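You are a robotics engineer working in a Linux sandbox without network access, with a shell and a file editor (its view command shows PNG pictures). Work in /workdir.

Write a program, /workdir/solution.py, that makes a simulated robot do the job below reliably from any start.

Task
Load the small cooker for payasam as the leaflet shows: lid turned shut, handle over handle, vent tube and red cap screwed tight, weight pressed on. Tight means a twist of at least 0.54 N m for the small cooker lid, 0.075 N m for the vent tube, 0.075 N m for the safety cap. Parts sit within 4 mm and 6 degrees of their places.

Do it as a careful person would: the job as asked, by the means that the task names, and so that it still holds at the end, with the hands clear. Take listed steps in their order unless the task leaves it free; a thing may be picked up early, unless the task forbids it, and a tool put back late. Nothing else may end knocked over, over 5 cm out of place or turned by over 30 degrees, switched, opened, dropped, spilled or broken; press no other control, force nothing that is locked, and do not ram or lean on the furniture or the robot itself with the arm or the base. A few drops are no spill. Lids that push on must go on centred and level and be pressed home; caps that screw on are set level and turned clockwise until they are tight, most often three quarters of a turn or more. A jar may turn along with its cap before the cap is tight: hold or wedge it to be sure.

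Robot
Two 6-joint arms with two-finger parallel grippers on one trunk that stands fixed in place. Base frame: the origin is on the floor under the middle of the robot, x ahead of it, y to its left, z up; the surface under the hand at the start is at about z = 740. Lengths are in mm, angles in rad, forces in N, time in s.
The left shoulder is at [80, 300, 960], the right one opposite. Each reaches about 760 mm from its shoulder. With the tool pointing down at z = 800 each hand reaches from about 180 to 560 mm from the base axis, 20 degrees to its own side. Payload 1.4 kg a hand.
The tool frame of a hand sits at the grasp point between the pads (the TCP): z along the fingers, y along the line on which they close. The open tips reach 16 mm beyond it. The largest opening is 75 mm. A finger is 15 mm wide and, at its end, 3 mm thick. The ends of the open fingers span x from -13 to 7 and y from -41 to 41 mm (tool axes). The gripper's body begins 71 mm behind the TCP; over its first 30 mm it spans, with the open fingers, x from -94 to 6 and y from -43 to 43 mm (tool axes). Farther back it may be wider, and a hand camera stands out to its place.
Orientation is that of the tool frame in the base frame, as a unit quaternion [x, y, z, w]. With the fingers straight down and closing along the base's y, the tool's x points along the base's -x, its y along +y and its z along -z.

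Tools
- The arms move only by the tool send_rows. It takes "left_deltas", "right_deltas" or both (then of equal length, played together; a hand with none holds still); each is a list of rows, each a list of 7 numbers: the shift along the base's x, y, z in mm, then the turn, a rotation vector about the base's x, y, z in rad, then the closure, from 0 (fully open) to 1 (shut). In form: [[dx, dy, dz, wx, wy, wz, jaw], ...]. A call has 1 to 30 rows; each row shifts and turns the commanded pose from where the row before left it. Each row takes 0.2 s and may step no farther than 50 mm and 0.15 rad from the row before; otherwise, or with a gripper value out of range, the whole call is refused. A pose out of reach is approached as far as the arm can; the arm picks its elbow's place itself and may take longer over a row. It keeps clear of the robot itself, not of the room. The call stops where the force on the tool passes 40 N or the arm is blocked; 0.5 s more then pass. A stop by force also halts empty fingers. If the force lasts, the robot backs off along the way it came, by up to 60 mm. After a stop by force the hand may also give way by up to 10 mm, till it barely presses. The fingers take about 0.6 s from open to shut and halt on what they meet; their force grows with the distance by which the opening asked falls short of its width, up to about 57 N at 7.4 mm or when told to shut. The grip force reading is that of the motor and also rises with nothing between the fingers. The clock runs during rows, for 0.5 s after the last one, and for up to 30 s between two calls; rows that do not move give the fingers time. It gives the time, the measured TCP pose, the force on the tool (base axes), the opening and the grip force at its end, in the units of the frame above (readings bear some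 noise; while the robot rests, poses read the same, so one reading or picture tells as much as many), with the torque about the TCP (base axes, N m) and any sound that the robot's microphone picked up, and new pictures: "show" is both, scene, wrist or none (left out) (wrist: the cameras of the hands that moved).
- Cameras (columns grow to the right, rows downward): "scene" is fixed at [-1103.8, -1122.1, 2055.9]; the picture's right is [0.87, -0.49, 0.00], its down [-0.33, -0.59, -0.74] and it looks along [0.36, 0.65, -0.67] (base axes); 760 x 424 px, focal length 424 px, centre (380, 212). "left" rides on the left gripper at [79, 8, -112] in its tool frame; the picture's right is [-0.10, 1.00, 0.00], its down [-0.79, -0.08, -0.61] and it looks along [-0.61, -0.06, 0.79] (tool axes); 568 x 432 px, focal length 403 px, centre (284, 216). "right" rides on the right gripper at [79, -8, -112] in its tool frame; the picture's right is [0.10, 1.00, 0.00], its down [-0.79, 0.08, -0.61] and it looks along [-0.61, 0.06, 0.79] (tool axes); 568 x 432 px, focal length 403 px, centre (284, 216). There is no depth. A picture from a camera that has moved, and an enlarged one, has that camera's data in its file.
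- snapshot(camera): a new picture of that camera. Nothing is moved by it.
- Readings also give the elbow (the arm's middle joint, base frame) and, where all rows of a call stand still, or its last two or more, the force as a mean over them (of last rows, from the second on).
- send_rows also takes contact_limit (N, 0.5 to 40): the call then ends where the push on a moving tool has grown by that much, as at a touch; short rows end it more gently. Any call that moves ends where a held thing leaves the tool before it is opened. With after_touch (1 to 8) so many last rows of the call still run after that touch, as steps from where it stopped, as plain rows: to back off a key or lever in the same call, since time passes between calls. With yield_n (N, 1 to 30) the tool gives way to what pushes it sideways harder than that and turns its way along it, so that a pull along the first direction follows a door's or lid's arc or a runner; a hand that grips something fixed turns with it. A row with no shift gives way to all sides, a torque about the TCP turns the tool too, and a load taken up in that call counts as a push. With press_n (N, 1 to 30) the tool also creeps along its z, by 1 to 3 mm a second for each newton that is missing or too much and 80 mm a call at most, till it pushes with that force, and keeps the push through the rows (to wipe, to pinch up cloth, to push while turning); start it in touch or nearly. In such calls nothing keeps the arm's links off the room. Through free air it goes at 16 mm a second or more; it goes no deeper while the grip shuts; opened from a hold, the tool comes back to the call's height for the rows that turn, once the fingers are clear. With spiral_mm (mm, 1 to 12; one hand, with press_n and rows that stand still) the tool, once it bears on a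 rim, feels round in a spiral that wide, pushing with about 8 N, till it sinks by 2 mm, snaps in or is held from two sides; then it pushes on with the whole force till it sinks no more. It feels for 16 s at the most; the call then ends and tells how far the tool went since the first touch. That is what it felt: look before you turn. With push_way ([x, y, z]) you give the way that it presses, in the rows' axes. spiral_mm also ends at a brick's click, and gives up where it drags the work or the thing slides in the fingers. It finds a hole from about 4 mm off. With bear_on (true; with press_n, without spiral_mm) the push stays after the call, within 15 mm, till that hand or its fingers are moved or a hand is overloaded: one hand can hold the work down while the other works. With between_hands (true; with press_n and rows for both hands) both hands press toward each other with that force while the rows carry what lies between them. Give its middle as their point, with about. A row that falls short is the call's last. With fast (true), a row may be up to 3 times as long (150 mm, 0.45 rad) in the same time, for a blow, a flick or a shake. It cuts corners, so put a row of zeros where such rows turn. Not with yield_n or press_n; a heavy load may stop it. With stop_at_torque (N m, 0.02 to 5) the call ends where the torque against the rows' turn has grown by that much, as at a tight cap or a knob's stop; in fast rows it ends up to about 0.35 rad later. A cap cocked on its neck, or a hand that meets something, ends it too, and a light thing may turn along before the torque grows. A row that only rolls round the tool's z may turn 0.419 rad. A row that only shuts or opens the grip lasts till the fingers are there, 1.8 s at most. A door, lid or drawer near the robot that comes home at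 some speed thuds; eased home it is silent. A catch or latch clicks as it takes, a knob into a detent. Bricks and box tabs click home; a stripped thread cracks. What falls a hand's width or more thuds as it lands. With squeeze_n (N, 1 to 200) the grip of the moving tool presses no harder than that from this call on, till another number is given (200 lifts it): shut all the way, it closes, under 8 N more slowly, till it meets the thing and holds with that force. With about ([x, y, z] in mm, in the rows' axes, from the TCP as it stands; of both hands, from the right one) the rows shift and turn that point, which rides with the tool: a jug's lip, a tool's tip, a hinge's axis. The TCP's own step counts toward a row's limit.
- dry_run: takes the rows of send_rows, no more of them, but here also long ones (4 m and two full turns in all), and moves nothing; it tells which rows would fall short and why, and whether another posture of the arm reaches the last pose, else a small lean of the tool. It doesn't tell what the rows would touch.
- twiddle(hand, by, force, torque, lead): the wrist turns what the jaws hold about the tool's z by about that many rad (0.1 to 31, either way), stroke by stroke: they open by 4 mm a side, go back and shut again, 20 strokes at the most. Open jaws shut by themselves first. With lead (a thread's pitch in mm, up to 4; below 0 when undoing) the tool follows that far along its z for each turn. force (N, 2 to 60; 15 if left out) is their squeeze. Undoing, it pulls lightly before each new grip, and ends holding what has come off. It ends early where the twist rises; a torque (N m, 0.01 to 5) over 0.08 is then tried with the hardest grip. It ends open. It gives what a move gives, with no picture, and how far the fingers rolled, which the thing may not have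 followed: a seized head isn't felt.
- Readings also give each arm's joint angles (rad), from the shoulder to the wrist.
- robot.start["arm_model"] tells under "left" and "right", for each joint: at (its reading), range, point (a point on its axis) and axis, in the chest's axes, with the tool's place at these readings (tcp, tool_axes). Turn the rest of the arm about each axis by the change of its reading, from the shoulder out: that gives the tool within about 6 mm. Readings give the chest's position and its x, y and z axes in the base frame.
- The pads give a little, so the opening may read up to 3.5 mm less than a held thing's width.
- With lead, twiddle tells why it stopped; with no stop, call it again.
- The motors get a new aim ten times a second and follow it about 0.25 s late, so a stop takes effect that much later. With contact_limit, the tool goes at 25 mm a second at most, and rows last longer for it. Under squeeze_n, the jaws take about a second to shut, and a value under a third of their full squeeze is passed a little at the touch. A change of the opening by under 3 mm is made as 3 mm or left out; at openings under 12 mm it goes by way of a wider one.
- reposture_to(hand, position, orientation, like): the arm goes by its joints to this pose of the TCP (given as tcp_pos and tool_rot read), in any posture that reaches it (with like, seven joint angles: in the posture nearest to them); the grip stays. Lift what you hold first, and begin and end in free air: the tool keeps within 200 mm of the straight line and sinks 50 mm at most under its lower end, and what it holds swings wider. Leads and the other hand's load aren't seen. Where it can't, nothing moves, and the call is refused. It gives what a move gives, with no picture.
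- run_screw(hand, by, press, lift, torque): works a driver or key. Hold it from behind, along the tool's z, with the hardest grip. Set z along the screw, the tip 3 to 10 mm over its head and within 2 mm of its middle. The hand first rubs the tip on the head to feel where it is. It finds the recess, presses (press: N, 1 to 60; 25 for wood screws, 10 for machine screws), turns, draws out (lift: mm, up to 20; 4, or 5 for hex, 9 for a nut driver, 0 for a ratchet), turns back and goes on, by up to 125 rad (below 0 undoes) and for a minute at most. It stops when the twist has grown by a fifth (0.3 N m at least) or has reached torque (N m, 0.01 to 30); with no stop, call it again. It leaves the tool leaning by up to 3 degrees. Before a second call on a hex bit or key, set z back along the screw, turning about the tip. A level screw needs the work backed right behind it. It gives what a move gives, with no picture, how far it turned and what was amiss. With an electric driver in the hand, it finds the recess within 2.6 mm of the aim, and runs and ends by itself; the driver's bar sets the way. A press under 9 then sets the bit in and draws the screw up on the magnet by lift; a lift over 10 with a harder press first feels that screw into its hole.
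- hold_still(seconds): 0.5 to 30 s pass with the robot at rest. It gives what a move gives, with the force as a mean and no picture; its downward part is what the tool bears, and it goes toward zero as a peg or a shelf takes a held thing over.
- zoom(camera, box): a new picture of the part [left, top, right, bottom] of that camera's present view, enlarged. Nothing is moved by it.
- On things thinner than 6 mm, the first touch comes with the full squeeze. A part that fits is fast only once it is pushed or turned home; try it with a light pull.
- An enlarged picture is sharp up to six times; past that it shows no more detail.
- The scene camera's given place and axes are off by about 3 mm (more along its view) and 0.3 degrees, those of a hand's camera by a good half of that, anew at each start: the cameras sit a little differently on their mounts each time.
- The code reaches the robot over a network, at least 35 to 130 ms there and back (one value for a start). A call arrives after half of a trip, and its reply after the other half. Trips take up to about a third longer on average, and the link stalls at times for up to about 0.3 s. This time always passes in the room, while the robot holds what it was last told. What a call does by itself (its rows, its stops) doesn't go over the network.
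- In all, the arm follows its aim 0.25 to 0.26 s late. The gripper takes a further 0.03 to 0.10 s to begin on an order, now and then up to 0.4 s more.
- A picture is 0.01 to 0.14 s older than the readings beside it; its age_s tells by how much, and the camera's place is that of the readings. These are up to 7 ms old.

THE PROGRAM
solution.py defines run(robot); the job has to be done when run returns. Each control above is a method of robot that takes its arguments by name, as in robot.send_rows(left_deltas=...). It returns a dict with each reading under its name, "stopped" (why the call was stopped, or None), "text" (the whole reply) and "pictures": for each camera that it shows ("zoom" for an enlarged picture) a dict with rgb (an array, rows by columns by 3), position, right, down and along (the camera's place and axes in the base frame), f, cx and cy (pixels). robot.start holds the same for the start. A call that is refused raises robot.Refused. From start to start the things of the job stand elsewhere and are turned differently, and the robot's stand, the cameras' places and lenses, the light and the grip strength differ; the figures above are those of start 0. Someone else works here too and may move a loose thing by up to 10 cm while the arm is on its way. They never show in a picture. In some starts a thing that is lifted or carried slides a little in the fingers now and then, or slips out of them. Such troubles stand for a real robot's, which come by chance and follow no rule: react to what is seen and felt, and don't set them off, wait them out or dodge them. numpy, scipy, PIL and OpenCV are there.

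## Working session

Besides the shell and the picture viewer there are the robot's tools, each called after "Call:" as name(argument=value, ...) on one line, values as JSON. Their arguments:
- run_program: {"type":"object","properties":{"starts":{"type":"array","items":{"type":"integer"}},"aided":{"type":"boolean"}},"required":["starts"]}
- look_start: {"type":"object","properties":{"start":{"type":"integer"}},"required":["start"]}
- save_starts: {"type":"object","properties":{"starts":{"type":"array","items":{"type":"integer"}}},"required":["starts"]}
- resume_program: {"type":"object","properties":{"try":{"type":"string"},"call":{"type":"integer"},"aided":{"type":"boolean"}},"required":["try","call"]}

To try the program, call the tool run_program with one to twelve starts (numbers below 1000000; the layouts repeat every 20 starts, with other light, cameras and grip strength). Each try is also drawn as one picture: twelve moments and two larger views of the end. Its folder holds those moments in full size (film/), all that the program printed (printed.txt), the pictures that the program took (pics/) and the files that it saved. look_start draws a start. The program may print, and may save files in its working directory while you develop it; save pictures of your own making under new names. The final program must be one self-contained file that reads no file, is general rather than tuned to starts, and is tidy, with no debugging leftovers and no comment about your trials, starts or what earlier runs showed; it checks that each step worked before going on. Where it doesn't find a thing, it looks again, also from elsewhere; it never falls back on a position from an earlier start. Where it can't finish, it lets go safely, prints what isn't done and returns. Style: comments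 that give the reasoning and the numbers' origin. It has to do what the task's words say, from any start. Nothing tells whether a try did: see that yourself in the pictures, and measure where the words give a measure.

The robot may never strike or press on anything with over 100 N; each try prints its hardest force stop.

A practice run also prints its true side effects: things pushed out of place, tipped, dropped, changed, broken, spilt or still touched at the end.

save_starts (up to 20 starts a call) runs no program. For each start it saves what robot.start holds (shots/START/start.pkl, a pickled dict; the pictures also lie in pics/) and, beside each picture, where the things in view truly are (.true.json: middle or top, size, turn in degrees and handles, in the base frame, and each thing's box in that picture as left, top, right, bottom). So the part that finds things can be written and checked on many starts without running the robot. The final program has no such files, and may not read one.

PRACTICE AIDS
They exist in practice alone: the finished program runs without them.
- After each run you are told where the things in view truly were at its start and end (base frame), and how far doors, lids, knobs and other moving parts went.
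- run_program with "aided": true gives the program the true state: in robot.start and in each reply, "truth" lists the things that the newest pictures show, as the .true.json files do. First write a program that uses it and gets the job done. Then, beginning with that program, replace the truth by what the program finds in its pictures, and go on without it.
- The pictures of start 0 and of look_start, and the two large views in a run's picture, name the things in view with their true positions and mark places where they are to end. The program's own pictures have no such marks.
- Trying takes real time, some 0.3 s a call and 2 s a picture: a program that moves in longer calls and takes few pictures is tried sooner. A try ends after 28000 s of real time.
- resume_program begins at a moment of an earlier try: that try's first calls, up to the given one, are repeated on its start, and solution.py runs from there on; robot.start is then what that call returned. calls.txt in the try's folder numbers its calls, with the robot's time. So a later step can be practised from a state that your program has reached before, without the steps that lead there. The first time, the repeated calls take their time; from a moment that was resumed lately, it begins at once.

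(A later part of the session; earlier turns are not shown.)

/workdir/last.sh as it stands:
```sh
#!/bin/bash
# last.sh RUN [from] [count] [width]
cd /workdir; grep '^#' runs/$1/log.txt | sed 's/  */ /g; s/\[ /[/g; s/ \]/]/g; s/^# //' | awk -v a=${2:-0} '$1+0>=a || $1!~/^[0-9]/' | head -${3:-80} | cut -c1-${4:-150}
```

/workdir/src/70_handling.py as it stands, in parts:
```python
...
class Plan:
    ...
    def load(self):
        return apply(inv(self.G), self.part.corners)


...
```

Call:
run_program(starts=[54,61,64,67,68,56,50,53], aided=true)

```text
start 54: the program ran to its end; ended at 3655 s after 1942 calls; force stops 0; side effects: none; picture: runs/046_start54/film.png
truly, at the start (base frame, mm): small cooker middle [539.0, 12.0, 801.0], turned -180.0 degrees; cooker grid middle [622.0, 205.0, 753.0], turned 92.0 degrees; dal pan middle [460.0, -165.0, 762.0], turned 90.0 degrees; jaggery pan middle [610.0, -165.0, 762.0], turned 90.0 degrees; pan cover middle [462.0, 199.0, 757.0], turned 92.0 degrees; rubber gasket middle [535.0, -405.0, 749.0], turned 90.0 degrees; small cooker lid middle [533.0, 399.0, 769.0], turned -88.0 degrees; safety cap middle [414.0, -367.0, 751.0], turned 132.0 degrees; whistle weight middle [419.0, -289.0, 756.0], turned -3.0 degrees; green tray middle [535.0, -305.0, 746.0], turned -90.0 degrees; green tray middle [536.0, 342.0, 746.0], turned -88.0 degrees
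truly, at the end (base frame, mm): small cooker middle [405.0, 36.0, 801.0], turned 125.0 degrees; small cooker lid middle [416.0, 47.0, 877.0], turned 107.0 degrees; vent tube middle [430.0, 1.0, 909.0], turned 58.0 degrees; safety cap middle [446.0, -49.0, 901.0], turned -141.0 degrees; whistle weight middle [419.0, -287.0, 757.0], turned 87.0 degrees; green tray middle [536.0, 342.0, 746.0], turned -88.0 degrees; green tray middle [535.0, -305.0, 746.0], turned -90.0 degrees
Trouble: the lid does not turn shut.
Trouble: the red cap does not get tight.
Trouble: the red cap does not get tight.
Trouble: the red cap does not get tight.
Trouble: the red cap does not get tight.
Trouble: the red cap does not get tight.
Trouble: the red cap does not get tight.
GAVE UP red cap

start 61: the program ran to its end; ended at 1373 s after 561 calls; force stops 0; side effects: sc grid on the floor; picture: runs/046_start61/film.png
truly, at the start (base frame, mm): small cooker middle [495.0, -180.0, 801.0], turned 180.0 degrees; cooker grid middle [583.0, 10.0, 753.0], turned 86.0 degrees; dal pan middle [433.0, -368.0, 762.0], turned 92.0 degrees; jaggery pan middle [583.0, -363.0, 762.0], turned 92.0 degrees; pan cover middle [441.0, 6.0, 758.0], turned -5.0 degrees; rubber gasket middle [516.0, -605.0, 749.0], turned 92.0 degrees; small cooker lid middle [518.0, 212.0, 769.0], turned -94.0 degrees; vent tube middle [638.0, -458.0, 754.0], turned -116.0 degrees; safety cap middle [424.0, -448.0, 751.0], turned -3.0 degrees; whistle weight middle [402.0, -534.0, 756.0], turned 28.0 degrees; green tray middle [513.0, 155.0, 746.0], turned -94.0 degrees; green tray middle [513.0, -505.0, 746.0], turned -88.0 degrees
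truly, at the end (base frame, mm): small cooker middle [336.0, -111.0, 801.0], turned 140.0 degrees; cooker grid middle [507.0, 7.0, 9.0], turned 150.0 degrees; dal pan middle [433.0, -368.0, 762.0], turned 92.0 degrees; jaggery pan middle [583.0, -363.0, 762.0], turned 92.0 degrees; pan cover middle [441.0, 6.0, 758.0], turned -5.0 degrees; rubber gasket middle [516.0, -605.0, 749.0], turned 92.0 degrees; small cooker lid middle [518.0, 212.0, 769.0], turned -94.0 degrees; vent tube middle [638.0, -458.0, 754.0], turned -116.0 degrees; safety cap middle [424.0, -448.0, 751.0], turned -3.0 degrees; whistle weight middle [402.0, -534.0, 756.0], turned 28.0 degrees; green tray middle [513.0, -505.0, 746.0], turned -88.0 degrees; green tray middle [513.0, 155.0, 746.0], turned -94.0 degrees
solution.py:1108: RuntimeWarning: overflow encountered in square
  nearness = np.exp(-(cv2.distanceTransform((~spotted).astype(np.uint8), cv2.DIST_L2, 3) / (2.5 * scale)) ** 2)
Trouble: the grid is not where it was.
Trouble: the left hand was stopped on its way (stopped in row 30 (left hand): the held thing left the tool; the commanded pose is now the measured one).
Trouble: the grid is nowhere to be seen.
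Trouble: no hand can take the part where it lies.
Trouble: no hand can take the part where it lies.
Trouble: the grid is nowhere to be seen.
GAVE UP grid

start 64: the program ran to its end; ended at 1565 s after 692 calls; force stops 0; side effects: none; picture: runs/046_start64/film.png
truly, at the start (base frame, mm): small cooker middle [483.0, -162.0, 801.0], turned 180.0 degrees; cooker grid middle [550.0, 33.0, 753.0], turned 92.0 degrees; dal pan middle [410.0, -365.0, 762.0], turned 90.0 degrees; jaggery pan middle [560.0, -365.0, 762.0], turned 90.0 degrees; pan cover middle [390.0, 29.0, 757.0], turned 92.0 degrees; rubber gasket middle [485.0, -605.0, 749.0], turned 90.0 degrees; small cooker lid middle [464.0, 228.0, 769.0], turned -88.0 degrees; vent tube middle [718.0, -436.0, 750.0], turned 152.0 degrees; safety cap middle [353.0, -445.0, 751.0], turned -99.0 degrees; whistle weight middle [421.0, -466.0, 756.0], turned -176.0 degrees; green tray middle [466.0, 171.0, 746.0], turned -88.0 degrees; green tray middle [485.0, -505.0, 746.0], turned -90.0 degrees
truly, at the end (base frame, mm): small cooker middle [345.0, -115.0, 801.0], turned 140.0 degrees; pan cover middle [376.0, -142.0, 829.0], turned 91.0 degrees; rubber gasket middle [378.0, -144.0, 861.0], turned -92.0 degrees; small cooker lid middle [464.0, 228.0, 769.0], turned -88.0 degrees; vent tube middle [718.0, -436.0, 750.0], turned 152.0 degrees; safety cap middle [351.0, -447.0, 751.0], turned -100.0 degrees; whistle weight middle [421.0, -501.0, 757.0], turned -89.0 degrees; green tray middle [485.0, -505.0, 746.0], turned -90.0 degrees; green tray middle [466.0, 171.0, 746.0], turned -88.0 degrees
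Trouble: the right hand was stopped on its way (stopped in row 7 (right hand): the held thing left the tool; the commanded pose is now the measured one).
Trouble: the lid is not where it was.
Trouble: the lid is nowhere to be seen.
Trouble: the lid is nowhere to be seen.
Trouble: the lid is nowhere to be seen.
Trouble: the lid is nowhere to be seen.
Trouble: the lid is nowhere to be seen.
GAVE UP lid

start 67: the program ran to its end; ended at 2137 s after 1000 calls; force stops 0; side effects: none; picture: runs/046_start67/film.png
truly, at the start (base frame, mm): small cooker middle [497.0, -124.0, 801.0], turned -174.0 degrees; cooker grid middle [574.0, 73.0, 753.0], turned 85.0 degrees; dal pan middle [410.0, -315.0, 762.0], turned 90.0 degrees; jaggery pan middle [560.0, -315.0, 762.0], turned 90.0 degrees; pan cover middle [414.0, 87.0, 757.0], turned 85.0 degrees; rubber gasket middle [544.0, -556.0, 749.0], turned -3.0 degrees; small cooker lid middle [511.0, 276.0, 769.0], turned -95.0 degrees; vent tube middle [607.0, -403.0, 754.0], turned -72.0 degrees; safety cap middle [515.0, -439.0, 751.0], turned 170.0 degrees; whistle weight middle [392.0, -513.0, 756.0], turned -59.0 degrees; green tray middle [485.0, -455.0, 746.0], turned -90.0 degrees; green tray middle [506.0, 220.0, 746.0], turned -95.0 degrees
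truly, at the end (base frame, mm): small cooker middle [348.0, -34.0, 801.0], turned 122.0 degrees; small cooker lid middle [345.0, -30.0, 877.0], turned 122.0 degrees; vent tube middle [371.0, -70.0, 909.0], turned -23.0 degrees; safety cap middle [398.0, -115.0, 901.0], turned -120.0 degrees; whistle weight middle [394.0, -512.0, 757.0], turned 31.0 degrees; green tray middle [485.0, -455.0, 746.0], turned -90.0 degrees; yellow tray middle [490.0, -865.0, 757.0], turned -90.0 degrees; green tray middle [506.0, 220.0, 746.0], turned -95.0 degrees
solution.py:1108: RuntimeWarning: overflow encountered in square
  nearness = np.exp(-(cv2.distanceTransform((~spotted).astype(np.uint8), cv2.DIST_L2, 3) / (2.5 * scale)) ** 2)
Trouble: the grid is not where it was.
Trouble: the grid slipped out of the fingers.
Trouble: the weight is not where it was.
Trouble: the weight is not where it was.
Trouble: the weight is not where it was.
Trouble: the weight is not where it was.
Trouble: the weight is not where it was.
Trouble: the weight is not where it was.
GAVE UP weight

start 68: the program ran to its end; ended at 2231 s after 1044 calls; force stops 0; side effects: none; picture: runs/046_start68/film.png
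truly, at the start (base frame, mm): small cooker middle [505.0, -131.0, 801.0], turned 179.0 degrees; cooker grid middle [592.0, 79.0, 753.0], turned 95.0 degrees; dal pan middle [441.0, -322.0, 762.0], turned -97.0 degrees; jaggery pan middle [577.0, -302.0, 762.0], turned 2.0 degrees; pan cover middle [433.0, 66.0, 757.0], turned 95.0 degrees; rubber gasket middle [485.0, -555.0, 749.0], turned 90.0 degrees; small cooker lid middle [497.0, 269.0, 769.0], turned -85.0 degrees; vent tube middle [654.0, -491.0, 750.0], turned -23.0 degrees; safety cap middle [372.0, -535.0, 751.0], turned 83.0 degrees; whistle weight middle [310.0, -331.0, 752.0], turned -99.0 degrees; green tray middle [485.0, -455.0, 746.0], turned -90.0 degrees; green tray middle [502.0, 212.0, 746.0], turned -85.0 degrees
truly, at the end (base frame, mm): small cooker middle [383.0, -43.0, 801.0], turned 100.0 degrees; small cooker lid middle [381.0, -39.0, 877.0], turned 101.0 degrees; vent tube middle [390.0, -86.0, 909.0], turned -47.0 degrees; safety cap middle [399.0, -137.0, 901.0], turned -173.0 degrees; whistle weight middle [390.0, -86.0, 929.0], turned 101.0 degrees; green tray middle [485.0, -455.0, 746.0], turned -90.0 degrees; green tray middle [502.0, 212.0, 746.0], turned -85.0 degrees
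Trouble: the grid slipped out of the fingers.
solution.py:1108: RuntimeWarning: overflow encountered in square
  nearness = np.exp(-(cv2.distanceTransform((~spotted).astype(np.uint8), cv2.DIST_L2, 3) / (2.5 * scale)) ** 2)
Trouble: the grid is not where it was.
Trouble: the grid is not where it was.
Trouble: the lid is not where it was.
Trouble: the right hand was stopped on its way (stopped in row 5 (right hand): the held thing left the tool; the commanded pose is now the measured one).
Trouble: the weight slipped out of the fingers.
Trouble: the weight is not where it was.

start 56: the program ran to its end; ended at 1477 s after 734 calls; force stops 0; side effects: none; picture: runs/046_start56/film.png
truly, at the start (base frame, mm): small cooker middle [395.0, -132.0, 801.0], turned -178.0 degrees; cooker grid middle [514.0, 56.0, 753.0], turned 85.0 degrees; dal pan middle [320.0, -323.0, 762.0], turned 91.0 degrees; jaggery pan middle [470.0, -319.0, 762.0], turned 91.0 degrees; pan cover middle [305.0, 55.0, 757.0], turned 90.0 degrees; rubber gasket middle [438.0, -525.0, 749.0], turned 9.0 degrees; small cooker lid middle [390.0, 275.0, 769.0], turned 0.0 degrees; vent tube middle [471.0, -399.0, 754.0], turned 103.0 degrees; safety cap middle [221.0, -267.0, 747.0], turned -180.0 degrees; whistle weight middle [281.0, -557.0, 756.0], turned -52.0 degrees; green tray middle [385.0, 195.0, 746.0], turned -90.0 degrees; green tray middle [398.0, -461.0, 746.0], turned -89.0 degrees
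truly, at the end (base frame, mm): small cooker middle [325.0, -72.0, 801.0], turned 122.0 degrees; small cooker lid middle [323.0, -67.0, 877.0], turned 121.0 degrees; vent tube middle [347.0, -109.0, 909.0], turned -15.0 degrees; safety cap middle [374.0, -153.0, 901.0], turned -151.0 degrees; whistle weight middle [347.0, -109.0, 929.0], turned 92.0 degrees; green tray middle [398.0, -461.0, 746.0], turned -89.0 degrees; green tray middle [385.0, 195.0, 746.0], turned -90.0 degrees
Trouble: the cooker is not where it was.

start 50: the program ran to its end; ended at 2109 s after 974 calls; force stops 0; side effects: none; picture: runs/046_start50/film.png
truly, at the start (base frame, mm): small cooker middle [404.0, -184.0, 801.0], turned 180.0 degrees; cooker grid middle [533.0, 13.0, 753.0], turned 89.0 degrees; dal pan middle [360.0, -365.0, 762.0], turned 90.0 degrees; jaggery pan middle [510.0, -365.0, 762.0], turned 90.0 degrees; pan cover middle [373.0, 17.0, 757.0], turned 89.0 degrees; rubber gasket middle [435.0, -605.0, 749.0], turned 90.0 degrees; small cooker lid middle [458.0, 212.0, 769.0], turned -91.0 degrees; vent tube middle [607.0, -310.0, 750.0], turned -49.0 degrees; whistle weight middle [361.0, -454.0, 756.0], turned 5.0 degrees; green tray middle [456.0, 155.0, 746.0], turned -91.0 degrees; green tray middle [435.0, -505.0, 746.0], turned -90.0 degrees
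truly, at the end (base frame, mm): small cooker middle [338.0, -95.0, 801.0], turned 107.0 degrees; small cooker lid middle [337.0, -90.0, 877.0], turned 105.0 degrees; vent tube middle [350.0, -137.0, 909.0], turned 4.0 degrees; safety cap middle [364.0, -187.0, 901.0], turned 109.0 degrees; whistle weight middle [350.0, -137.0, 929.0], turned -53.0 degrees; green tray middle [435.0, -505.0, 746.0], turned -90.0 degrees; green tray middle [456.0, 155.0, 746.0], turned -91.0 degrees
solution.py:1108: RuntimeWarning: overflow encountered in square
  nearness = np.exp(-(cv2.distanceTransform((~spotted).astype(np.uint8), cv2.DIST_L2, 3) / (2.5 * scale)) ** 2)
Trouble: the grid is not where it was.
Trouble: the grid is not where it was.
Trouble: the jaggery pan is not where it was.
Trouble: no hand can take the part where it lies.
Trouble: no hand can take the part where it lies.
Trouble: no hand can take the part where it lies.
Trouble: the jaggery pan is not where it was.
Trouble: the red cap is no longer on its stud.

start 53: the program ran to its end; ended at 1930 s after 908 calls; force stops 0; side effects: none; picture: runs/046_start53/film.png
truly, at the start (base frame, mm): small cooker middle [411.0, -81.0, 801.0], turned 177.0 degrees; cooker grid middle [461.0, 107.0, 753.0], turned 85.0 degrees; dal pan middle [310.0, -265.0, 762.0], turned 90.0 degrees; jaggery pan middle [460.0, -265.0, 762.0], turned 90.0 degrees; pan cover middle [302.0, 120.0, 757.0], turned 85.0 degrees; rubber gasket middle [400.0, -507.0, 749.0], turned 96.0 degrees; small cooker lid middle [398.0, 310.0, 769.0], turned -95.0 degrees; vent tube middle [508.0, -378.0, 754.0], turned 140.0 degrees; safety cap middle [304.0, -385.0, 751.0], turned 111.0 degrees; whistle weight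 middle [214.0, -351.0, 752.0], turned 118.0 degrees; green tray middle [393.0, 253.0, 746.0], turned -95.0 degrees; green tray middle [385.0, -405.0, 746.0], turned -90.0 degrees
truly, at the end (base frame, mm): small cooker middle [352.0, -22.0, 801.0], turned 98.0 degrees; small cooker lid middle [352.0, -17.0, 877.0], turned 98.0 degrees; vent tube middle [358.0, -64.0, 909.0], turned 67.0 degrees; safety cap middle [366.0, -116.0, 901.0], turned -135.0 degrees; whistle weight middle [358.0, -64.0, 929.0], turned 141.0 degrees; green tray middle [385.0, -405.0, 746.0], turned -90.0 degrees; green tray middle [393.0, 253.0, 746.0], turned -95.0 degrees
Trouble: the jaggery pan slipped out of the fingers.
Trouble: the right hand was stopped on its way (stopped in row 7 (right hand): the held thing left the tool; the commanded pose is now the measured one).
Trouble: the lid is not where it was.
```

```bash
cd /workdir && ./last.sh 046_start54 0 2000 170 | grep -E "TROUBLE|plan lid|plan handles|see_lid [TF]|see_handles lid|tighten|CHECK| grip" | sed -n '/CHECKPOINT gasket/,/CHECKPOINT lid/p' | head -90
```

```text
282 CHECKPOINT gasket
285 see_lid False apart131.8 TRUE[107.68 447.26 4.] y-88 t0 TRUE[423.65 -0.29 740.] y142 t0
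296 plan lid left 1.99 pick[529. 443. 803.] z[0.39 0.12 -0.91] place[427. 5. 911.] z[0.05 -0.4 -0.91] w7.8
310 grip 6.8 [-1. 0. 6.2]
327 see_lid True apart29.6 TRUE[-0.12 -0.39 112.] y172 t0 TRUE[423.65 -0.29 740.] y142 t0
327 plan lid left 3.00 pick[289. 21. 876.] z[0. 0. -1.] place[310. 75. 876.] z[0. 0. -1.] w30.0
331 see_handles lid172.0 apart30.1 TRUE[-0.12 -0.39 112.] y172 t0 TRUE[423.65 -0.29 740.] y142 t0
342 see_handles lid150.9 apart9.0 TRUE[-0.08 0.29 112.] y150 t0 TRUE[423.65 -0.29 740.] y142 t0
346 see_lid True apart7.8 TRUE[-0.08 0.29 112.] y150 t0 TRUE[423.65 -0.29 740.] y142 t0
346 plan handles left -1.27 pick[332. 66. 844.] z[0.41 -0.28 -0.87] place[331. 65. 844.] z[0.31 -0.43 -0.85] w30
350 see_handles lid150.3 apart7.3 TRUE[-0.08 0.29 112.] y150 t0 TRUE[423.65 -0.29 740.] y142 t0
355 grip 30.7 [0.6 0.9 2.5]
360 grip 32.5 [1.4 -0.6 0.2]
365 see_handles lid142.3 apart-3.0 TRUE[-0.15 -0.06 112.] y142 t0 TRUE[422.98 -2.49 740.] y145 t0
365 tighten False
369 see_lid True apart-3.6 TRUE[-0.15 -0.06 112.] y142 t0 TRUE[422.98 -2.49 740.] y145 t0
369 plan handles left -1.27 pick[334. 67. 844.] z[0.4 -0.3 -0.87] place[334. 66. 844.] z[0.29 -0.44 -0.85] w30
373 see_handles lid142.4 apart-3.6 TRUE[-0.15 -0.06 112.] y142 t0 TRUE[422.98 -2.49 740.] y145 t0
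378 grip 30.3 [1.6 -1.7 0.2]
382 grip 32.7 [0.1 -0.2 0.6]
387 see_handles lid142.3 apart0.0 TRUE[-0.58 -0.67 112.] y142 t0 TRUE[423.4 -1.88 740.] y146 t0
387 tighten False
391 see_lid True apart-0.7 TRUE[-0.58 -0.67 112.] y142 t0 TRUE[423.4 -1.88 740.] y146 t0
391 plan handles left -1.27 pick[336. 69. 844.] z[0.39 -0.31 -0.87] place[336. 68. 844.] z[0.28 -0.45 -0.85] w30
395 see_handles lid142.6 apart-0.7 TRUE[-0.58 -0.67 112.] y142 t0 TRUE[423.4 -1.88 740.] y146 t0
400 grip 30.5 [-2.9 0.9 -0.4]
405 grip 32.7 [-2.5 1.7 0.8]
410 see_handles lid141.3 apart0.0 TRUE[-0.67 -0.72 112.] y141 t0 TRUE[423.98 -1.49 740.] y145 t0
410 tighten False
414 see_lid True apart-0.7 TRUE[-0.67 -0.72 112.] y141 t0 TRUE[423.98 -1.49 740.] y145 t0
414 plan handles left -1.27 pick[338. 71. 844.] z[0.39 -0.31 -0.87] place[337. 71. 844.] z[0.27 -0.45 -0.85] w30
418 see_handles lid141.4 apart-0.7 TRUE[-0.67 -0.72 112.] y141 t0 TRUE[423.98 -1.49 740.] y145 t0
423 grip 30.5 [-0.3 -0.8 0.5]
427 grip 32.9 [-0.7 0.6 1.5]
432 see_handles lid140.7 apart0.0 TRUE[0.23 0.24 112.] y140 t0 TRUE[423.55 -2.1 740.] y144 t0
432 tighten False
436 see_lid True apart-0.7 TRUE[0.23 0.24 112.] y140 t0 TRUE[423.55 -2.1 740.] y144 t0
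436 plan handles left -1.27 pick[339. 73. 844.] z[0.38 -0.32 -0.87] place[338. 72. 844.] z[0.27 -0.46 -0.85] w30
440 see_handles lid140.7 apart-0.7 TRUE[0.23 0.24 112.] y140 t0 TRUE[423.55 -2.1 740.] y144 t0
445 grip 30.5 [-1.2 -0.7 0.]
449 grip 32.7 [-2.1 0.5 1.]
454 see_handles lid139.9 apart0.0 TRUE[0.67 -0.16 112.] y140 t0 TRUE[424.1 -0.7 740.] y143 t0
454 tighten False
458 see_lid True apart-0.7 TRUE[0.67 -0.16 112.] y140 t0 TRUE[424.1 -0.7 740.] y143 t0
458 plan handles left -1.27 pick[340. 75. 844.] z[0.38 -0.32 -0.87] place[340. 74. 844.] z[0.26 -0.46 -0.85] w30
462 see_handles lid140.2 apart-0.7 TRUE[0.67 -0.16 112.] y140 t0 TRUE[424.1 -0.7 740.] y143 t0
467 grip 30.3 [0.7 0. 2.1]
471 grip 32.7 [-0.1 -0.3 0.4]
476 see_handles lid138.5 apart0.0 TRUE[0.02 -0.83 112.] y138 t0 TRUE[424.65 -0.29 740.] y142 t0
476 tighten False
480 see_lid True apart-0.7 TRUE[0.02 -0.83 112.] y138 t0 TRUE[424.65 -0.29 740.] y142 t0
480 plan handles left -1.27 pick[343. 77. 844.] z[0.37 -0.33 -0.87] place[342. 76. 844.] z[0.25 -0.47 -0.85] w30
484 see_handles lid138.5 apart-0.7 TRUE[0.02 -0.83 112.] y138 t0 TRUE[424.65 -0.29 740.] y142 t0
489 grip 30.5 [0.1 -0.6 0.]
493 grip 32.8 [-3.1 1. 0.4]
498 see_handles lid137.7 apart0.0 TRUE[0.49 -0.25 112.] y138 t0 TRUE[425.18 0.13 740.] y141 t0
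498 tighten False
502 see_lid True apart-0.7 TRUE[0.49 -0.25 112.] y138 t0 TRUE[425.18 0.13 740.] y141 t0
502 plan handles left -1.27 pick[344. 79. 844.] z[0.37 -0.34 -0.87] place[344. 78. 844.] z[0.25 -0.47 -0.85] w30
506 see_handles lid137.9 apart-0.7 TRUE[0.49 -0.25 112.] y138 t0 TRUE[425.18 0.13 740.] y141 t0
511 grip 30.4 [0.8 -2. -0.1]
515 grip 32.7 [0.3 0.2 1.2]
520 see_handles lid136.8 apart0.0 TRUE[0.39 0.71 112.] y137 t0 TRUE[425.71 -0.45 740.] y140 t0
520 tighten False
524 see_lid True apart-0.9 TRUE[0.39 0.71 112.] y137 t0 TRUE[425.71 -0.45 740.] y140 t0
524 plan handles left -1.27 pick[347. 79. 844.] z[0.36 -0.35 -0.87] place[347. 79. 844.] z[0.24 -0.48 -0.85] w30
528 see_handles lid136.8 apart-0.9 TRUE[0.39 0.71 112.] y137 t0 TRUE[425.71 -0.45 740.] y140 t0
533 grip 30.4 [-0.8 -0.4 0.]
537 grip 32.9 [-0.7 -1. 0.5]
542 see_handles lid135.8 apart0.0 TRUE[1.3 0.67 112.] y136 t0 TRUE[426.23 -0.01 740.] y139 t0
542 tighten False
546 see_lid True apart-0.6 TRUE[1.3 0.67 112.] y136 t0 TRUE[426.23 -0.01 740.] y139 t0
546 plan handles left -1.27 pick[348. 82. 844.] z[0.36 -0.35 -0.87] place[347. 82. 844.] z[0.23 -0.48 -0.85] w30
550 see_handles lid135.8 apart-0.6 TRUE[1.3 0.67 112.] y136 t0 TRUE[426.23 -0.01 740.] y139 t0
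555 grip 30.4 [-0.5 0.1 0.9]
559 grip 32.8 [-1.7 0.4 0.8]
564 see_handles lid134.8 apart-0.0 TRUE[1.21 0.63 112.] y135 t0 TRUE[426.73 0.43 740.] y138 t0
564 tighten False
568 see_lid True apart-0.8 TRUE[1.21 0.63 112.] y135 t0 TRUE[426.73 0.43 740.] y138 t0
568 plan handles left -1.27 pick[350. 84. 844.] z[0.35 -0.36 -0.87] place[349. 84. 844.] z[0.22 -0.48 -0.85] w30
572 see_handles lid134.9 apart-0.8 TRUE[1.21 0.63 112.] y135 t0 TRUE[426.73 0.43 740.] y138 t0
577 grip 30.4 [0.5 -1.4 0.5]
582 grip 32.8 [-1.7 -1.2 -0.4]
587 see_handles lid134.1 apart0.0 TRUE[1.11 -0.41 112.] y134 t0 TRUE[427.23 0.88 740.] y137 t0
587 tighten False
591 see_lid True apart-0.6 TRUE[1.11 -0.41 112.] y134 t0 TRUE[427.23 0.88 740.] y137 t0
591 plan handles left -1.27 pick[352. 85. 844.] z[0.35 -0.36 -0.87] place[351. 85. 844.] z[0.22 -0.49 -0.85] w30
595 see_handles lid134.1 apart-0.6 TRUE[1.11 -0.41 112.] y134 t0 TRUE[427.23 0.88 740.] y137 t0
600 grip 30.4 [0.6 -0.3 1.8]
604 grip 32.8 [-3.1 -0.5 0.3]
```

```bash
cd /workdir && ls runs/046_start54 | head; grep -n -i -E "sound|crack|click|thud" runs/046_start54/calls.txt | cut -c1-200 | head; sed -n '322,366p' runs/046_start54/calls.txt | cut -c1-150; cat tools/tr.py
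```

```text
calls.txt
film
film.png
log.pkl
log.txt
pics
printed.txt
solution.py
322 673.5 s send_rows
323 674.8 s send_rows
324 680.2 s send_rows
325 681.0 s send_rows
326 686.0 s send_rows
327 686.7 s send_rows
328 692.0 s send_rows
329 693.1 s send_rows
330 697.9 s send_rows
331 698.6 s send_rows
332 700.5 s send_rows
333 702.2 s send_rows
334 703.7 s send_rows
335 705.1 s send_rows
336 706.2 s send_rows
337 707.2 s send_rows
338 711.1 s send_rows
339 712.1 s send_rows
340 713.7 s send_rows
341 715.0 s send_rows
342 715.8 s send_rows
343 721.0 s send_rows
344 721.7 s send_rows
345 726.7 s send_rows
346 727.4 s send_rows
347 733.0 s send_rows
348 733.7 s send_rows
349 738.3 s send_rows
350 739.0 s send_rows
351 742.3 s send_rows
352 743.9 s send_rows
353 745.2 s send_rows
354 746.4 s send_rows
355 750.5 s send_rows
356 751.5 s send_rows
357 752.8 s send_rows
358 753.8 s send_rows
359 754.8 s send_rows
360 757.5 s send_rows
361 758.7 s send_rows
362 760.0 s send_rows
363 761.6 s send_rows
364 763.3 s send_rows
365 764.1 s send_rows
366 769.5 s send_rows
import sys,pickle,numpy as np
st,log,ex=pickle.load(open(f'/workdir/runs/{sys.argv[1]}/log.pkl','rb'))
names=sys.argv[2].split(','); a,b=int(sys.argv[3]),int(sys.argv[4]); last={}
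for i,(n,kw,r) in enumerate(log):
    for t in r.get('truth') or []:
        if any(x in t['name'] for x in names) and (t['name']!='small cooker lid' or 'lid' in names):
            v=(t['centre'],t['yaw'],t['tilt'])
            if a<=i+1<=b and v!=last.get(t['name']): print(i+1,t['name'],*v)
            last[t['name']]=v
```

```bash
cd /workdir && cat exp/logger.py; ./last.sh 046_start54 0 3000 170 | grep -E "TROUBLE|tighten T|CHECK|twist|on_post" | sed -n '/lid does not/,$p' | head -50
```

```text
import pickle, time as _time
class Logged:
    """dev only: records every call"""
    def __init__(s, robot):
        s._r=robot; s.start=robot.start; s.Refused=robot.Refused; s.log=[]; s.f=open('log.txt','w'); s.truth={}
        s.note_truth(robot.start)
    def note_truth(s,r):
        for t in r.get('truth') or []: s.truth[t['name']]=t
    def __getattr__(s,n):
        def call(**kw):
            r=getattr(s._r,n)(**kw); s.note_truth(r)
            s.log.append((n,kw,r))
            extra=[l for l in r['text'].split('\n') if not l.startswith(('left_','right_','chest','time','left joints','right joints')) and 'its own' not in l]
            h='left' if 'left_deltas' in kw or kw.get('hand')=='left' else 'right'
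            if n not in('zoom','snapshot'):
                s.f.write(f"{len(s.log)} t{r.get('time')} {n} {h} {({k:(len(v) if k.endswith('deltas') else v) for k,v in kw.items()})} p{r.get(h+'_tcp_pos')} F{r.get(h+'_contact_force')} M{r.get(h+'_ft_torque')} w{r.get(h+'_gripper_width')} g{r.get(h+'_gripper_force')} {r['stopped'] or ''} {' | '.join(extra)}\n")
            else: s.f.write(f"{len(s.log)} {n} {kw}\n")
            s.f.flush(); return r
        return call
    def say(s,*a): s.f.write('# '+' '.join(str(x) for x in a)+'\n'); s.f.flush()
    def save(s,extra=None): pickle.dump((s.start,s.log,extra),open('log.pkl','wb'))
np.set_printoptions(suppress=True,precision=2,linewidth=200)
609 TROUBLE the lid does not turn shut
749 tighten True
749 CHECKPOINT lid
753 fit on_post vent tube l s0.13 n32 d[-1.29 1.04 -1.32] tilt3.4 err[-300.26 248.91 159.65]
753 fit on_post shape l s0.64 n92 d[-1.39 0.58 1.15] tilt0.0 
753 on_post vent tube None TRUE[300.55 -248.29 10.] y89 t90 TRUE[431.45 3.29 740.] y130 t0
869 twist vent tube 135 M 0.01 TRUE[0.55 -0.29 173.] y-56 t0
872 fit on_post vent tube l s0.72 n174 d[-0.31 -0.71 1.68] tilt0.3 err[1.28 -1.31 -0.32]
872 fit on_post shape l s0.32 n46 d[-0.5 -0.73 0.37] tilt0.0 
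872 on_post vent tube 3.5 TRUE[0.55 -0.29 173.] y-56 t0 TRUE[431.45 3.29 740.] y130 t0
879 twist vent tube 145 M -0.02 TRUE[0.55 -0.29 172.] y160 t0
881 fit on_post vent tube l s0.68 n164 d[0.27 -0.4 1.4] tilt0.1 err[1.62 -1.54 0.4]
881 fit on_post shape l s0.33 n47 d[0.06 -0.51 0.64] tilt0.0 
881 on_post vent tube 3.0 TRUE[0.55 -0.29 172.] y160 t0 TRUE[431.45 3.29 740.] y130 t0
888 twist vent tube 145 M 0.04 TRUE[0.55 -0.29 172.] y16 t0
890 fit on_post vent tube l s0.67 n163 d[-0.37 -0.25 0.85] tilt0.3 err[1.21 -1.65 -0.15]
890 fit on_post shape l s0.34 n48 d[0.4 0.22 -0.14] tilt0.0 
890 on_post vent tube 2.5 TRUE[0.55 -0.29 172.] y16 t0 TRUE[431.45 3.29 740.] y130 t0
895 twist vent tube 145 M 0.01 TRUE[0.55 -0.29 171.] y-127 t0
897 fit on_post vent tube l s0.67 n163 d[0.21 -0.02 0.19] tilt0.2 err[1.47 -1.59 0.19]
897 fit on_post shape l s0.28 n39 d[0.43 0.15 2.2] tilt0.0 
897 on_post vent tube 2.0 TRUE[0.55 -0.29 171.] y-127 t0 TRUE[431.45 3.29 740.] y130 t0
904 twist vent tube 145 M 0.04 TRUE[0.55 -0.29 171.] y89 t0
906 fit on_post vent tube l s0.69 n167 d[-0.18 -0.17 -0.39] tilt0.2 err[1.25 -1.74 -0.39]
906 fit on_post shape l s0.23 n32 d[3.05 1.57 -0.36] tilt0.0 
906 on_post vent tube 1.5 TRUE[0.55 -0.29 171.] y89 t0 TRUE[431.45 3.29 740.] y130 t0
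913 twist vent tube 145 M 0.03 TRUE[0.55 -0.29 170.] y-56 t0
915 fit on_post vent tube l s0.73 n177 d[-0.04 0.08 -0.76] tilt0.2 err[1.26 -1.61 0.24]
915 fit on_post shape l s0.27 n38 d[3.8 2.15 -1.31] tilt0.0 
915 on_post vent tube 1.0 TRUE[0.55 -0.29 170.] y-56 t0 TRUE[431.45 3.29 740.] y130 t0
922 twist vent tube 145 M 0.01 TRUE[0.55 -0.29 170.] y160 t0
924 fit on_post vent tube l s0.69 n167 d[0.06 -0.05 -1.36] tilt0.2 err[1.31 -1.69 -0.36]
924 fit on_post shape l s0.28 n40 d[-0.23 -0.17 0.46] tilt0.0 
924 on_post vent tube 0.5 TRUE[0.55 -0.29 170.] y160 t0 TRUE[431.45 3.29 740.] y130 t0
929 twist vent tube 145 M 0.07 TRUE[0.55 -0.29 169.] y86 t0
931 fit on_post vent tube l s0.70 n171 d[0. 0.12 -1.82] tilt0.3 err[1.38 -1.56 0.18]
931 fit on_post shape l s0.31 n44 d[-1.06 -0.45 0.83] tilt0.0 
931 on_post vent tube 0.25 TRUE[0.55 -0.29 169.] y86 t0 TRUE[431.45 3.29 740.] y130 t0
938 twist vent tube 40 M 0.19 TRUE[0.55 -0.29 169.] y65 t0
944 fit on_post vent tube l s0.71 n174 d[-1.15 0.62 -1.06] tilt0.2 err[1.23 2.28 0.94]
944 fit on_post shape l s0.30 n43 d[-0.5 0.1 -0.09] tilt0.0 
944 on_post vent tube 0.25 TRUE[0.55 -0.29 169.] y65 t0 TRUE[431.45 3.29 740.] y130 t0
944 CHECKPOINT vent tube
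948 fit on_post red cap l s0.08 n10 d[-0.21 0.53 -2.01] tilt2.1 err[40.78 325. 149.49]
948 fit on_post shape l s0.59 n84 d[-0.91 1.2 1.] tilt0.0 
948 on_post red cap None TRUE[-17.45 -370.29 11.] y132 t0 TRUE[431.45 3.29 740.] y130 t0
998 twist red cap 140 M 0.01 TRUE[21.55 -47.29 164.] y87 t0
1001 fit on_post red cap r s0.89 n105 d[0.08 -2.77 2.94] tilt0.2 err[5.03 0.04 1.44]
1001 fit on_post shape r s0.26 n37 d[-0.47 2.6 1.6] tilt0.0 
1001 on_post red cap 3.5 TRUE[21.55 -47.29 164.] y87 t0 TRUE[431.45 3.29 740.] y130 t0
```

```bash
cd /workdir && grep -E "^(33[5-9]|35[3-9]|36[0-2]) " runs/046_start54/log.txt | cut -c1-260; python3 - <<'E'
import pickle,re,collections
st,log,ex=pickle.load(open('/workdir/runs/046_start54/log.pkl','rb'))
for i,(n,kw,r) in enumerate(log):
    for l in r['text'].split('\n'):
        if re.search('sound|heard|crack|click|thud',l): print(i+1,l[:200])
print([t for t in log[364][2]['truth'] if 'lid' in t['name']])
E
python3 tools/tr.py 046_start54 "small cooker,lid" 595 1942 | awk '{print $1,$4=="lid"?"L":"C",$(NF-1)}' | tr '\n' ';' | cut -c1-2500
```

```text
335 t705.1 send_rows left {'left_deltas': 4, 'contact_limit': 10} p[285.3, 29.2, 880.4] F[-1.4, 1.9, 0.6] M[0.02, 0.04, -0.02] w51.0 g0.1  
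336 t706.2 send_rows left {'left_deltas': 3, 'contact_limit': 10} p[285.5, 28.8, 878.5] F[0.1, -0.3, -0.4] M[0.0, -0.01, -0.02] w51.0 g0.1  
337 t707.2 send_rows left {'left_deltas': 1} p[285.4, 28.6, 878.0] F[-0.2, 0.8, 1.0] M[0.01, 0.01, 0.03] w34.0 g0.0  
338 t711.1 send_rows left {'left_deltas': 17} p[305.2, 81.1, 876.3] F[1.7, -1.2, -0.9] M[0.03, -0.01, 0.06] w34.0 g0.1  
339 t712.1 send_rows left {'left_deltas': 1} p[305.5, 81.9, 876.6] F[0.8, -0.9, -0.9] M[0.04, 0.02, 0.01] w74.6 g0.0  
353 t745.2 send_rows left {'left_deltas': 4, 'contact_limit': 10} p[329.6, 71.9, 842.5] F[0.7, 0.6, 0.6] M[0.03, 0.0, 0.0] w74.6 g0.0  
354 t746.4 send_rows left {'left_deltas': 3, 'contact_limit': 10} p[329.7, 71.3, 838.9] F[-0.1, -0.4, 1.4] M[0.03, 0.03, 0.0] w74.6 g0.1  
355 t750.5 send_rows left {'left_deltas': 3, 'squeeze_n': 16} p[330.9, 73.6, 837.9] F[0.6, 0.9, 2.5] M[-0.02, -0.02, -0.05] w30.7 g14.9  
356 t751.5 send_rows left {'left_deltas': 1} p[330.5, 73.1, 837.9] F[-0.1, 0.5, -0.5] M[0.03, -0.02, 0.01] w53.7 g0.0  
357 t752.8 send_rows left {'left_deltas': 4} p[327.0, 69.2, 840.2] F[0.6, -0.1, 0.0] M[-0.04, -0.02, 0.0] w53.7 g0.0  
358 t753.8 send_rows left {'left_deltas': 2} p[328.1, 69.1, 840.6] F[0.3, 1.1, -0.4] M[0.0, -0.01, 0.01] w53.7 g0.0  
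359 t754.8 send_rows left {'left_deltas': 2} p[328.6, 69.5, 840.4] F[-0.8, 0.0, 0.7] M[0.02, -0.02, 0.0] w53.7 g0.2  
360 t757.5 send_rows left {'left_deltas': 3, 'squeeze_n': 8} p[330.3, 72.2, 839.4] F[1.4, -0.6, 0.2] M[0.29, 0.02, -0.1] w32.5 g10.0  
361 t758.7 send_rows left {'left_deltas': 1} p[330.4, 71.2, 839.4] F[1.3, 0.1, 0.7] M[-0.01, -0.02, 0.01] w75.0 g0.0  
362 t760.0 send_rows left {'left_deltas': 4} p[328.8, 70.1, 840.5] F[0.8, 0.5, 0.1] M[-0.01, 0.02, -0.01] w75.0 g0.0  
[{'name': 'small cooker lid', 'centre': [385.0, 27.0, 877.0], 'size': [284.0, 188.0, 50.0], 'yaw': 142.0, 'tilt': 0, 'foot_top_z': [852.0, 902.0]}]
600 C 136.0;600 L 136.0;604 C 136.0;604 L 133.0;620 C 135.0;620 L 135.0;624 L 132.0;640 C 134.0;640 L 134.0;644 C 134.0;644 L 131.0;660 C 133.0;660 L 133.0;664 L 130.0;680 C 132.0;680 L 132.0;684 C 132.0;684 L 129.0;700 C 131.0;700 L 131.0;704 L 128.0;720 C 131.0;720 L 131.0;724 L 128.0;740 C 130.0;740 L 130.0;744 L 127.0;927 L 127.0;936 L 114.0;1093 L 112.0;1376 C 130.0;1441 C 129.0;1441 L 111.0;1535 C 128.0;1543 L 110.0;1687 C 127.0;1713 L 109.0;1823 L 109.0;1860 C 127.0;1887 C 125.0;1887 L 108.0;1924 L 107.0;
```

```bash
cd /workdir && cat > /tmp/la.py <<'E'
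import sys,pickle,glob,numpy as np
for d in sorted(glob.glob('/workdir/runs/0[2-4]*')):
    try: st,log,ex=pickle.load(open(d+'/log.pkl','rb'))
    except Exception as e: continue
    c=l=None; seq=[]
    for i,(n,kw,r) in enumerate(log):
        T={t['name']:t for t in r.get('truth') or []}
        c=T.get('small cooker',c); l=T.get('small cooker lid',l)
        if 'small cooker lid' in T and 'small cooker' in T and 870<l['centre'][2]<882:
            a=(l['yaw']-c['yaw']+180)%360-180
            v=(int(a),int(l['centre'][2]))
            if not seq or seq[-1][1:]!=v: seq.append((i+1,*v))
    if seq: print(d[-11:],' '.join(f"{i}:{a}"+('' if z==877 else f'z{z}') for i,a,z in seq[:9]),'..',seq[-1][1])
E
python3 /tmp/la.py
```

```text
/020_start0 1:13 16:12 20:10 22:9 24:8 26:5 30:3 32:1 34:0 .. -1
/022_start0 1:0 .. 0
/023_start0 1:0 .. 0
/024_start0 1:0 .. 0
/025_start0 1:0 .. 0
/031_start2 240:30z878 241:30 361:31 374:32 384:30z880 385:30z879 386:30 400:18 401:17 .. 18
/035_start0 133:30z880 134:29 150:16 163:17z878 164:17z880 166:17 178:17z878 179:17z879 180:17z880 .. 16
/035_start3 134:29z880 135:29z879 136:30z879 159:29z879 168:31z879 170:31 188:18 203:18z878 204:19z880 .. 18
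/036_start0 35:30z881 36:29 53:17 69:5 77:3 79:0 97:-2 .. -2
/037_start0 1:-2 110:-1 205:-2 .. -2
/038_start0 1:-2 191:-1 192:-2 254:-1 271:-2 318:-1 .. -1
/039_start2 1078:29z880 1079:29z878 1080:29 1096:13 1112:0 1116:-2 .. -2
/039_start3 450:30z881 451:31 453:30 588:13 605:1 610:0 .. 0
043_start36 307:30z881 310:30 327:11 343:0 347:-1 711:0 720:-1 .. -1
043_start41 375:106z876 .. 106
043_start48 362:30z879 363:29z878 364:29 381:13 397:0 400:-1 .. -1
044_start47 133:161 161:111z879 162:111z880 163:145z878 164:112z879 165:145z879 166:112z881 218:145z879 219:115z879 .. 114
045_start47 36:31 57:14 74:0 .. 0
046_start50 605:29 623:11 624:12 638:0 643:-1 899:-2 .. -2
046_start53 494:30 513:13 530:1 535:0 681:-1 803:0 .. 0
046_start54 319:30 338:8 355:0 360:-3 378:0 382:-4 400:0 405:-4 423:0 .. -18
046_start56 325:29z878 326:30 344:12 360:1 364:0 657:-1 .. -1
046_start67 431:31z881 432:31z879 433:31 453:12 471:1 474:0 .. 0
046_start68 508:31 528:13 544:1 547:0 647:1 654:0 664:1 685:0 686:1 .. 1
```

```bash
cd /workdir && sed -n 1,60p src/50_parts.py; for s in 54 50 53 56 67 68; do echo == $s; ./last.sh 046_start$s 0 3000 150 | grep -E "inspect gasket|see_lid True|see_handles lid" | sed -n '1,200p' | awk '/inspect gasket/{g=$0;next} {if(n++==0)print g; if(n<4)print}'; done
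```

```text
# ---------------------------------------------------------------- the parts
# All sizes were measured in calibrated pictures of the parts. Handles point along a part's own x.

COOKER_BORE, COOKER_RIM, GASKET_SEAT = 75.0, 122.0, 116.0
LID_EDGE, STUD_TOP, BOSS_TOP, OUTER_STUD = 17.7, 50.0, 41.0, -52.0
ARROW = 30 * DEG  # the lid's arrow lies this far clockwise of its handle


def handle_outline(eye, root, bottom, top, rounding=3.5):
    """The outline of a handle: a waisted bar with rounded corners."""
    x = np.arange(root + 4, 180, 3.0)
    half = np.interp(x, (root, 130, 180), (15.0, 11.0, 13.0))
    sides = []
    for s in (1, -1):
        outward = unit(s * np.array([0, eye[2] - top, s * 12 - eye[1]]))
        height = top - rounding if outward[2] > 0 else bottom + rounding
        points = np.stack([x, s * (half - rounding), np.full(len(x), height)], 1) + rounding * outward
        sides.append(np.stack([points, unit(np.gradient(points, axis=0))], 1))
    return np.concatenate(sides)


def without_handle(shape):
    def body(eye):
        edges = shape(eye)
        return edges[norm(edges[:, 0, :2]) < 94]
    return body


def lugs_shape(eye):
    """What shows of the cooker round the gasket: six lugs and the handle."""
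    lugs = ring(89, COOKER_RIM, 2.5)
    return np.concatenate([lugs[np.abs(bearing(lugs[:, 0]) / DEG % 60 - 30) < 8.5], handle_outline(eye, 78, 85, 100)])


def cooker_shape(eye):
    flange = ring(86.5, COOKER_RIM, 4.0)
    return np.concatenate([ring(COOKER_BORE, COOKER_RIM, 4.0), flange[np.abs(bearing(flange[:, 0]) / DEG % 60 - 30) > 11.5], lugs_shape(eye)])


def lid_shape(eye):
    arrow = apply(pose(Rz(-ARROW)), [[92.4, 0, 17.7], [81, 6.9, 20.8], [81, -6.9, 20.8], [92.4, 0, 17.7]])
    return np.concatenate([ring(93.2, LID_EDGE, 4.0), handle_outline(eye, 94, 3, 17), polyline(arrow, 1.5),
                           *(ring(10.4, BOSS_TOP, 2.0, (x, 0)) for x in (0, OUTER_STUD))])


def rims(*circles):
    """The shape made of circles (radius, z, side) round the axis.

    With side 0 a circle shows all round; with 1 only where its outside faces the eye, with -1 where its inside does.
    """
    rings = [ring(radius, z, 3.0) for radius, z, _ in circles]
    edges, sides = np.concatenate(rings), np.repeat([side for *_, side in circles], [len(points) for points in rings])
    outward = unit(edges[:, 0] * [1, 1, 0])
    return lambda eye: edges[sides * (unit(eye - edges[:, 0]) * outward).sum(1) >= 0]


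HOLES = np.concatenate([radius * heading(np.arange(count) * 2 * np.pi / count) + UP * 12 for radius, count in ((12, 6), (27, 12), (42, 18))])

== 54
288 inspect gasket True [0.62 -1.07 116.01] TRUE[0.35 -0.71 115.5] y81 t0
327 see_lid True apart29.6 TRUE[-0.12 -0.39 112.] y172 t0 TRUE[423.65 -0.29 740.] y142 t0
331 see_handles lid172.0 apart30.1 TRUE[-0.12 -0.39 112.] y172 t0 TRUE[423.65 -0.29 740.] y142 t0
342 see_handles lid150.9 apart9.0 TRUE[-0.08 0.29 112.] y150 t0 TRUE[423.65 -0.29 740.] y142 t0
== 50
579 inspect gasket True [-0.08 0.03 115.32] TRUE[-0.18 -1.13 115.5] y-90 t0
613 see_lid True apart29.7 TRUE[0.09 -0.46 112.] y170 t0 TRUE[342.18 -145.87 740.] y141 t0
616 see_handles lid170.3 apart29.6 TRUE[0.09 -0.46 112.] y170 t0 TRUE[342.18 -145.87 740.] y141 t0
627 see_handles lid152.8 apart9.0 TRUE[0.67 -0.09 112.] y152 t0 TRUE[341.71 -145.45 740.] y140 t0
== 53
467 inspect gasket True [-0.9 0.06 116.92] TRUE[-1.18 -1.13 115.5] y-97 t0
502 see_lid True apart30.3 TRUE[0.22 -0.64 112.] y171 t0 TRUE[344.18 -77.87 740.] y141 t0
506 see_handles lid171.4 apart30.5 TRUE[0.22 -0.64 112.] y171 t0 TRUE[344.18 -77.87 740.] y141 t0
517 see_handles lid152.9 apart13.3 TRUE[1.16 -0.52 112.] y152 t0 TRUE[344.23 -76.01 740.] y139 t0
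== 56
298 inspect gasket True [-0.91 -0.14 114.68] TRUE[-0.71 -0.55 115.5] y-174 t0
334 see_lid True apart29.1 TRUE[0.56 0.11 112.] y170 t0 TRUE[344.71 -113.45 740.] y140 t0
337 see_handles lid169.6 apart30.2 TRUE[0.56 0.11 112.] y170 t0 TRUE[344.71 -113.45 740.] y140 t0
348 see_handles lid152.0 apart12.0 TRUE[0.67 -0.09 112.] y152 t0 TRUE[344.71 -112.45 740.] y140 t0
== 67
404 inspect gasket True [-0.78 -0.43 115.36] TRUE[-0.71 -0.55 115.5] y119 t0
441 see_lid True apart29.8 TRUE[-0.3 0.94 112.] y171 t0 TRUE[370.71 -75.45 740.] y140 t0
446 see_handles lid171.2 apart30.9 TRUE[-0.3 0.94 112.] y171 t0 TRUE[370.71 -75.45 740.] y140 t0
457 see_handles lid152.1 apart12.0 TRUE[0.76 0.74 112.] y151 t0 TRUE[370.23 -75.01 740.] y139 t0
== 68
481 inspect gasket True [-1.52 0.56 116.34] TRUE[0.29 0.45 115.5] y-172 t0
518 see_lid True apart30.7 TRUE[0.7 -0.06 112.] y171 t0 TRUE[374.71 -100.45 740.] y140 t0
521 see_handles lid172.0 apart32.6 TRUE[0.7 -0.06 112.] y171 t0 TRUE[374.71 -100.45 740.] y140 t0
532 see_handles lid152.0 apart13.7 TRUE[0.25 -0.7 112.] y151 t0 TRUE[374.73 -98.57 740.] y138 t0
```

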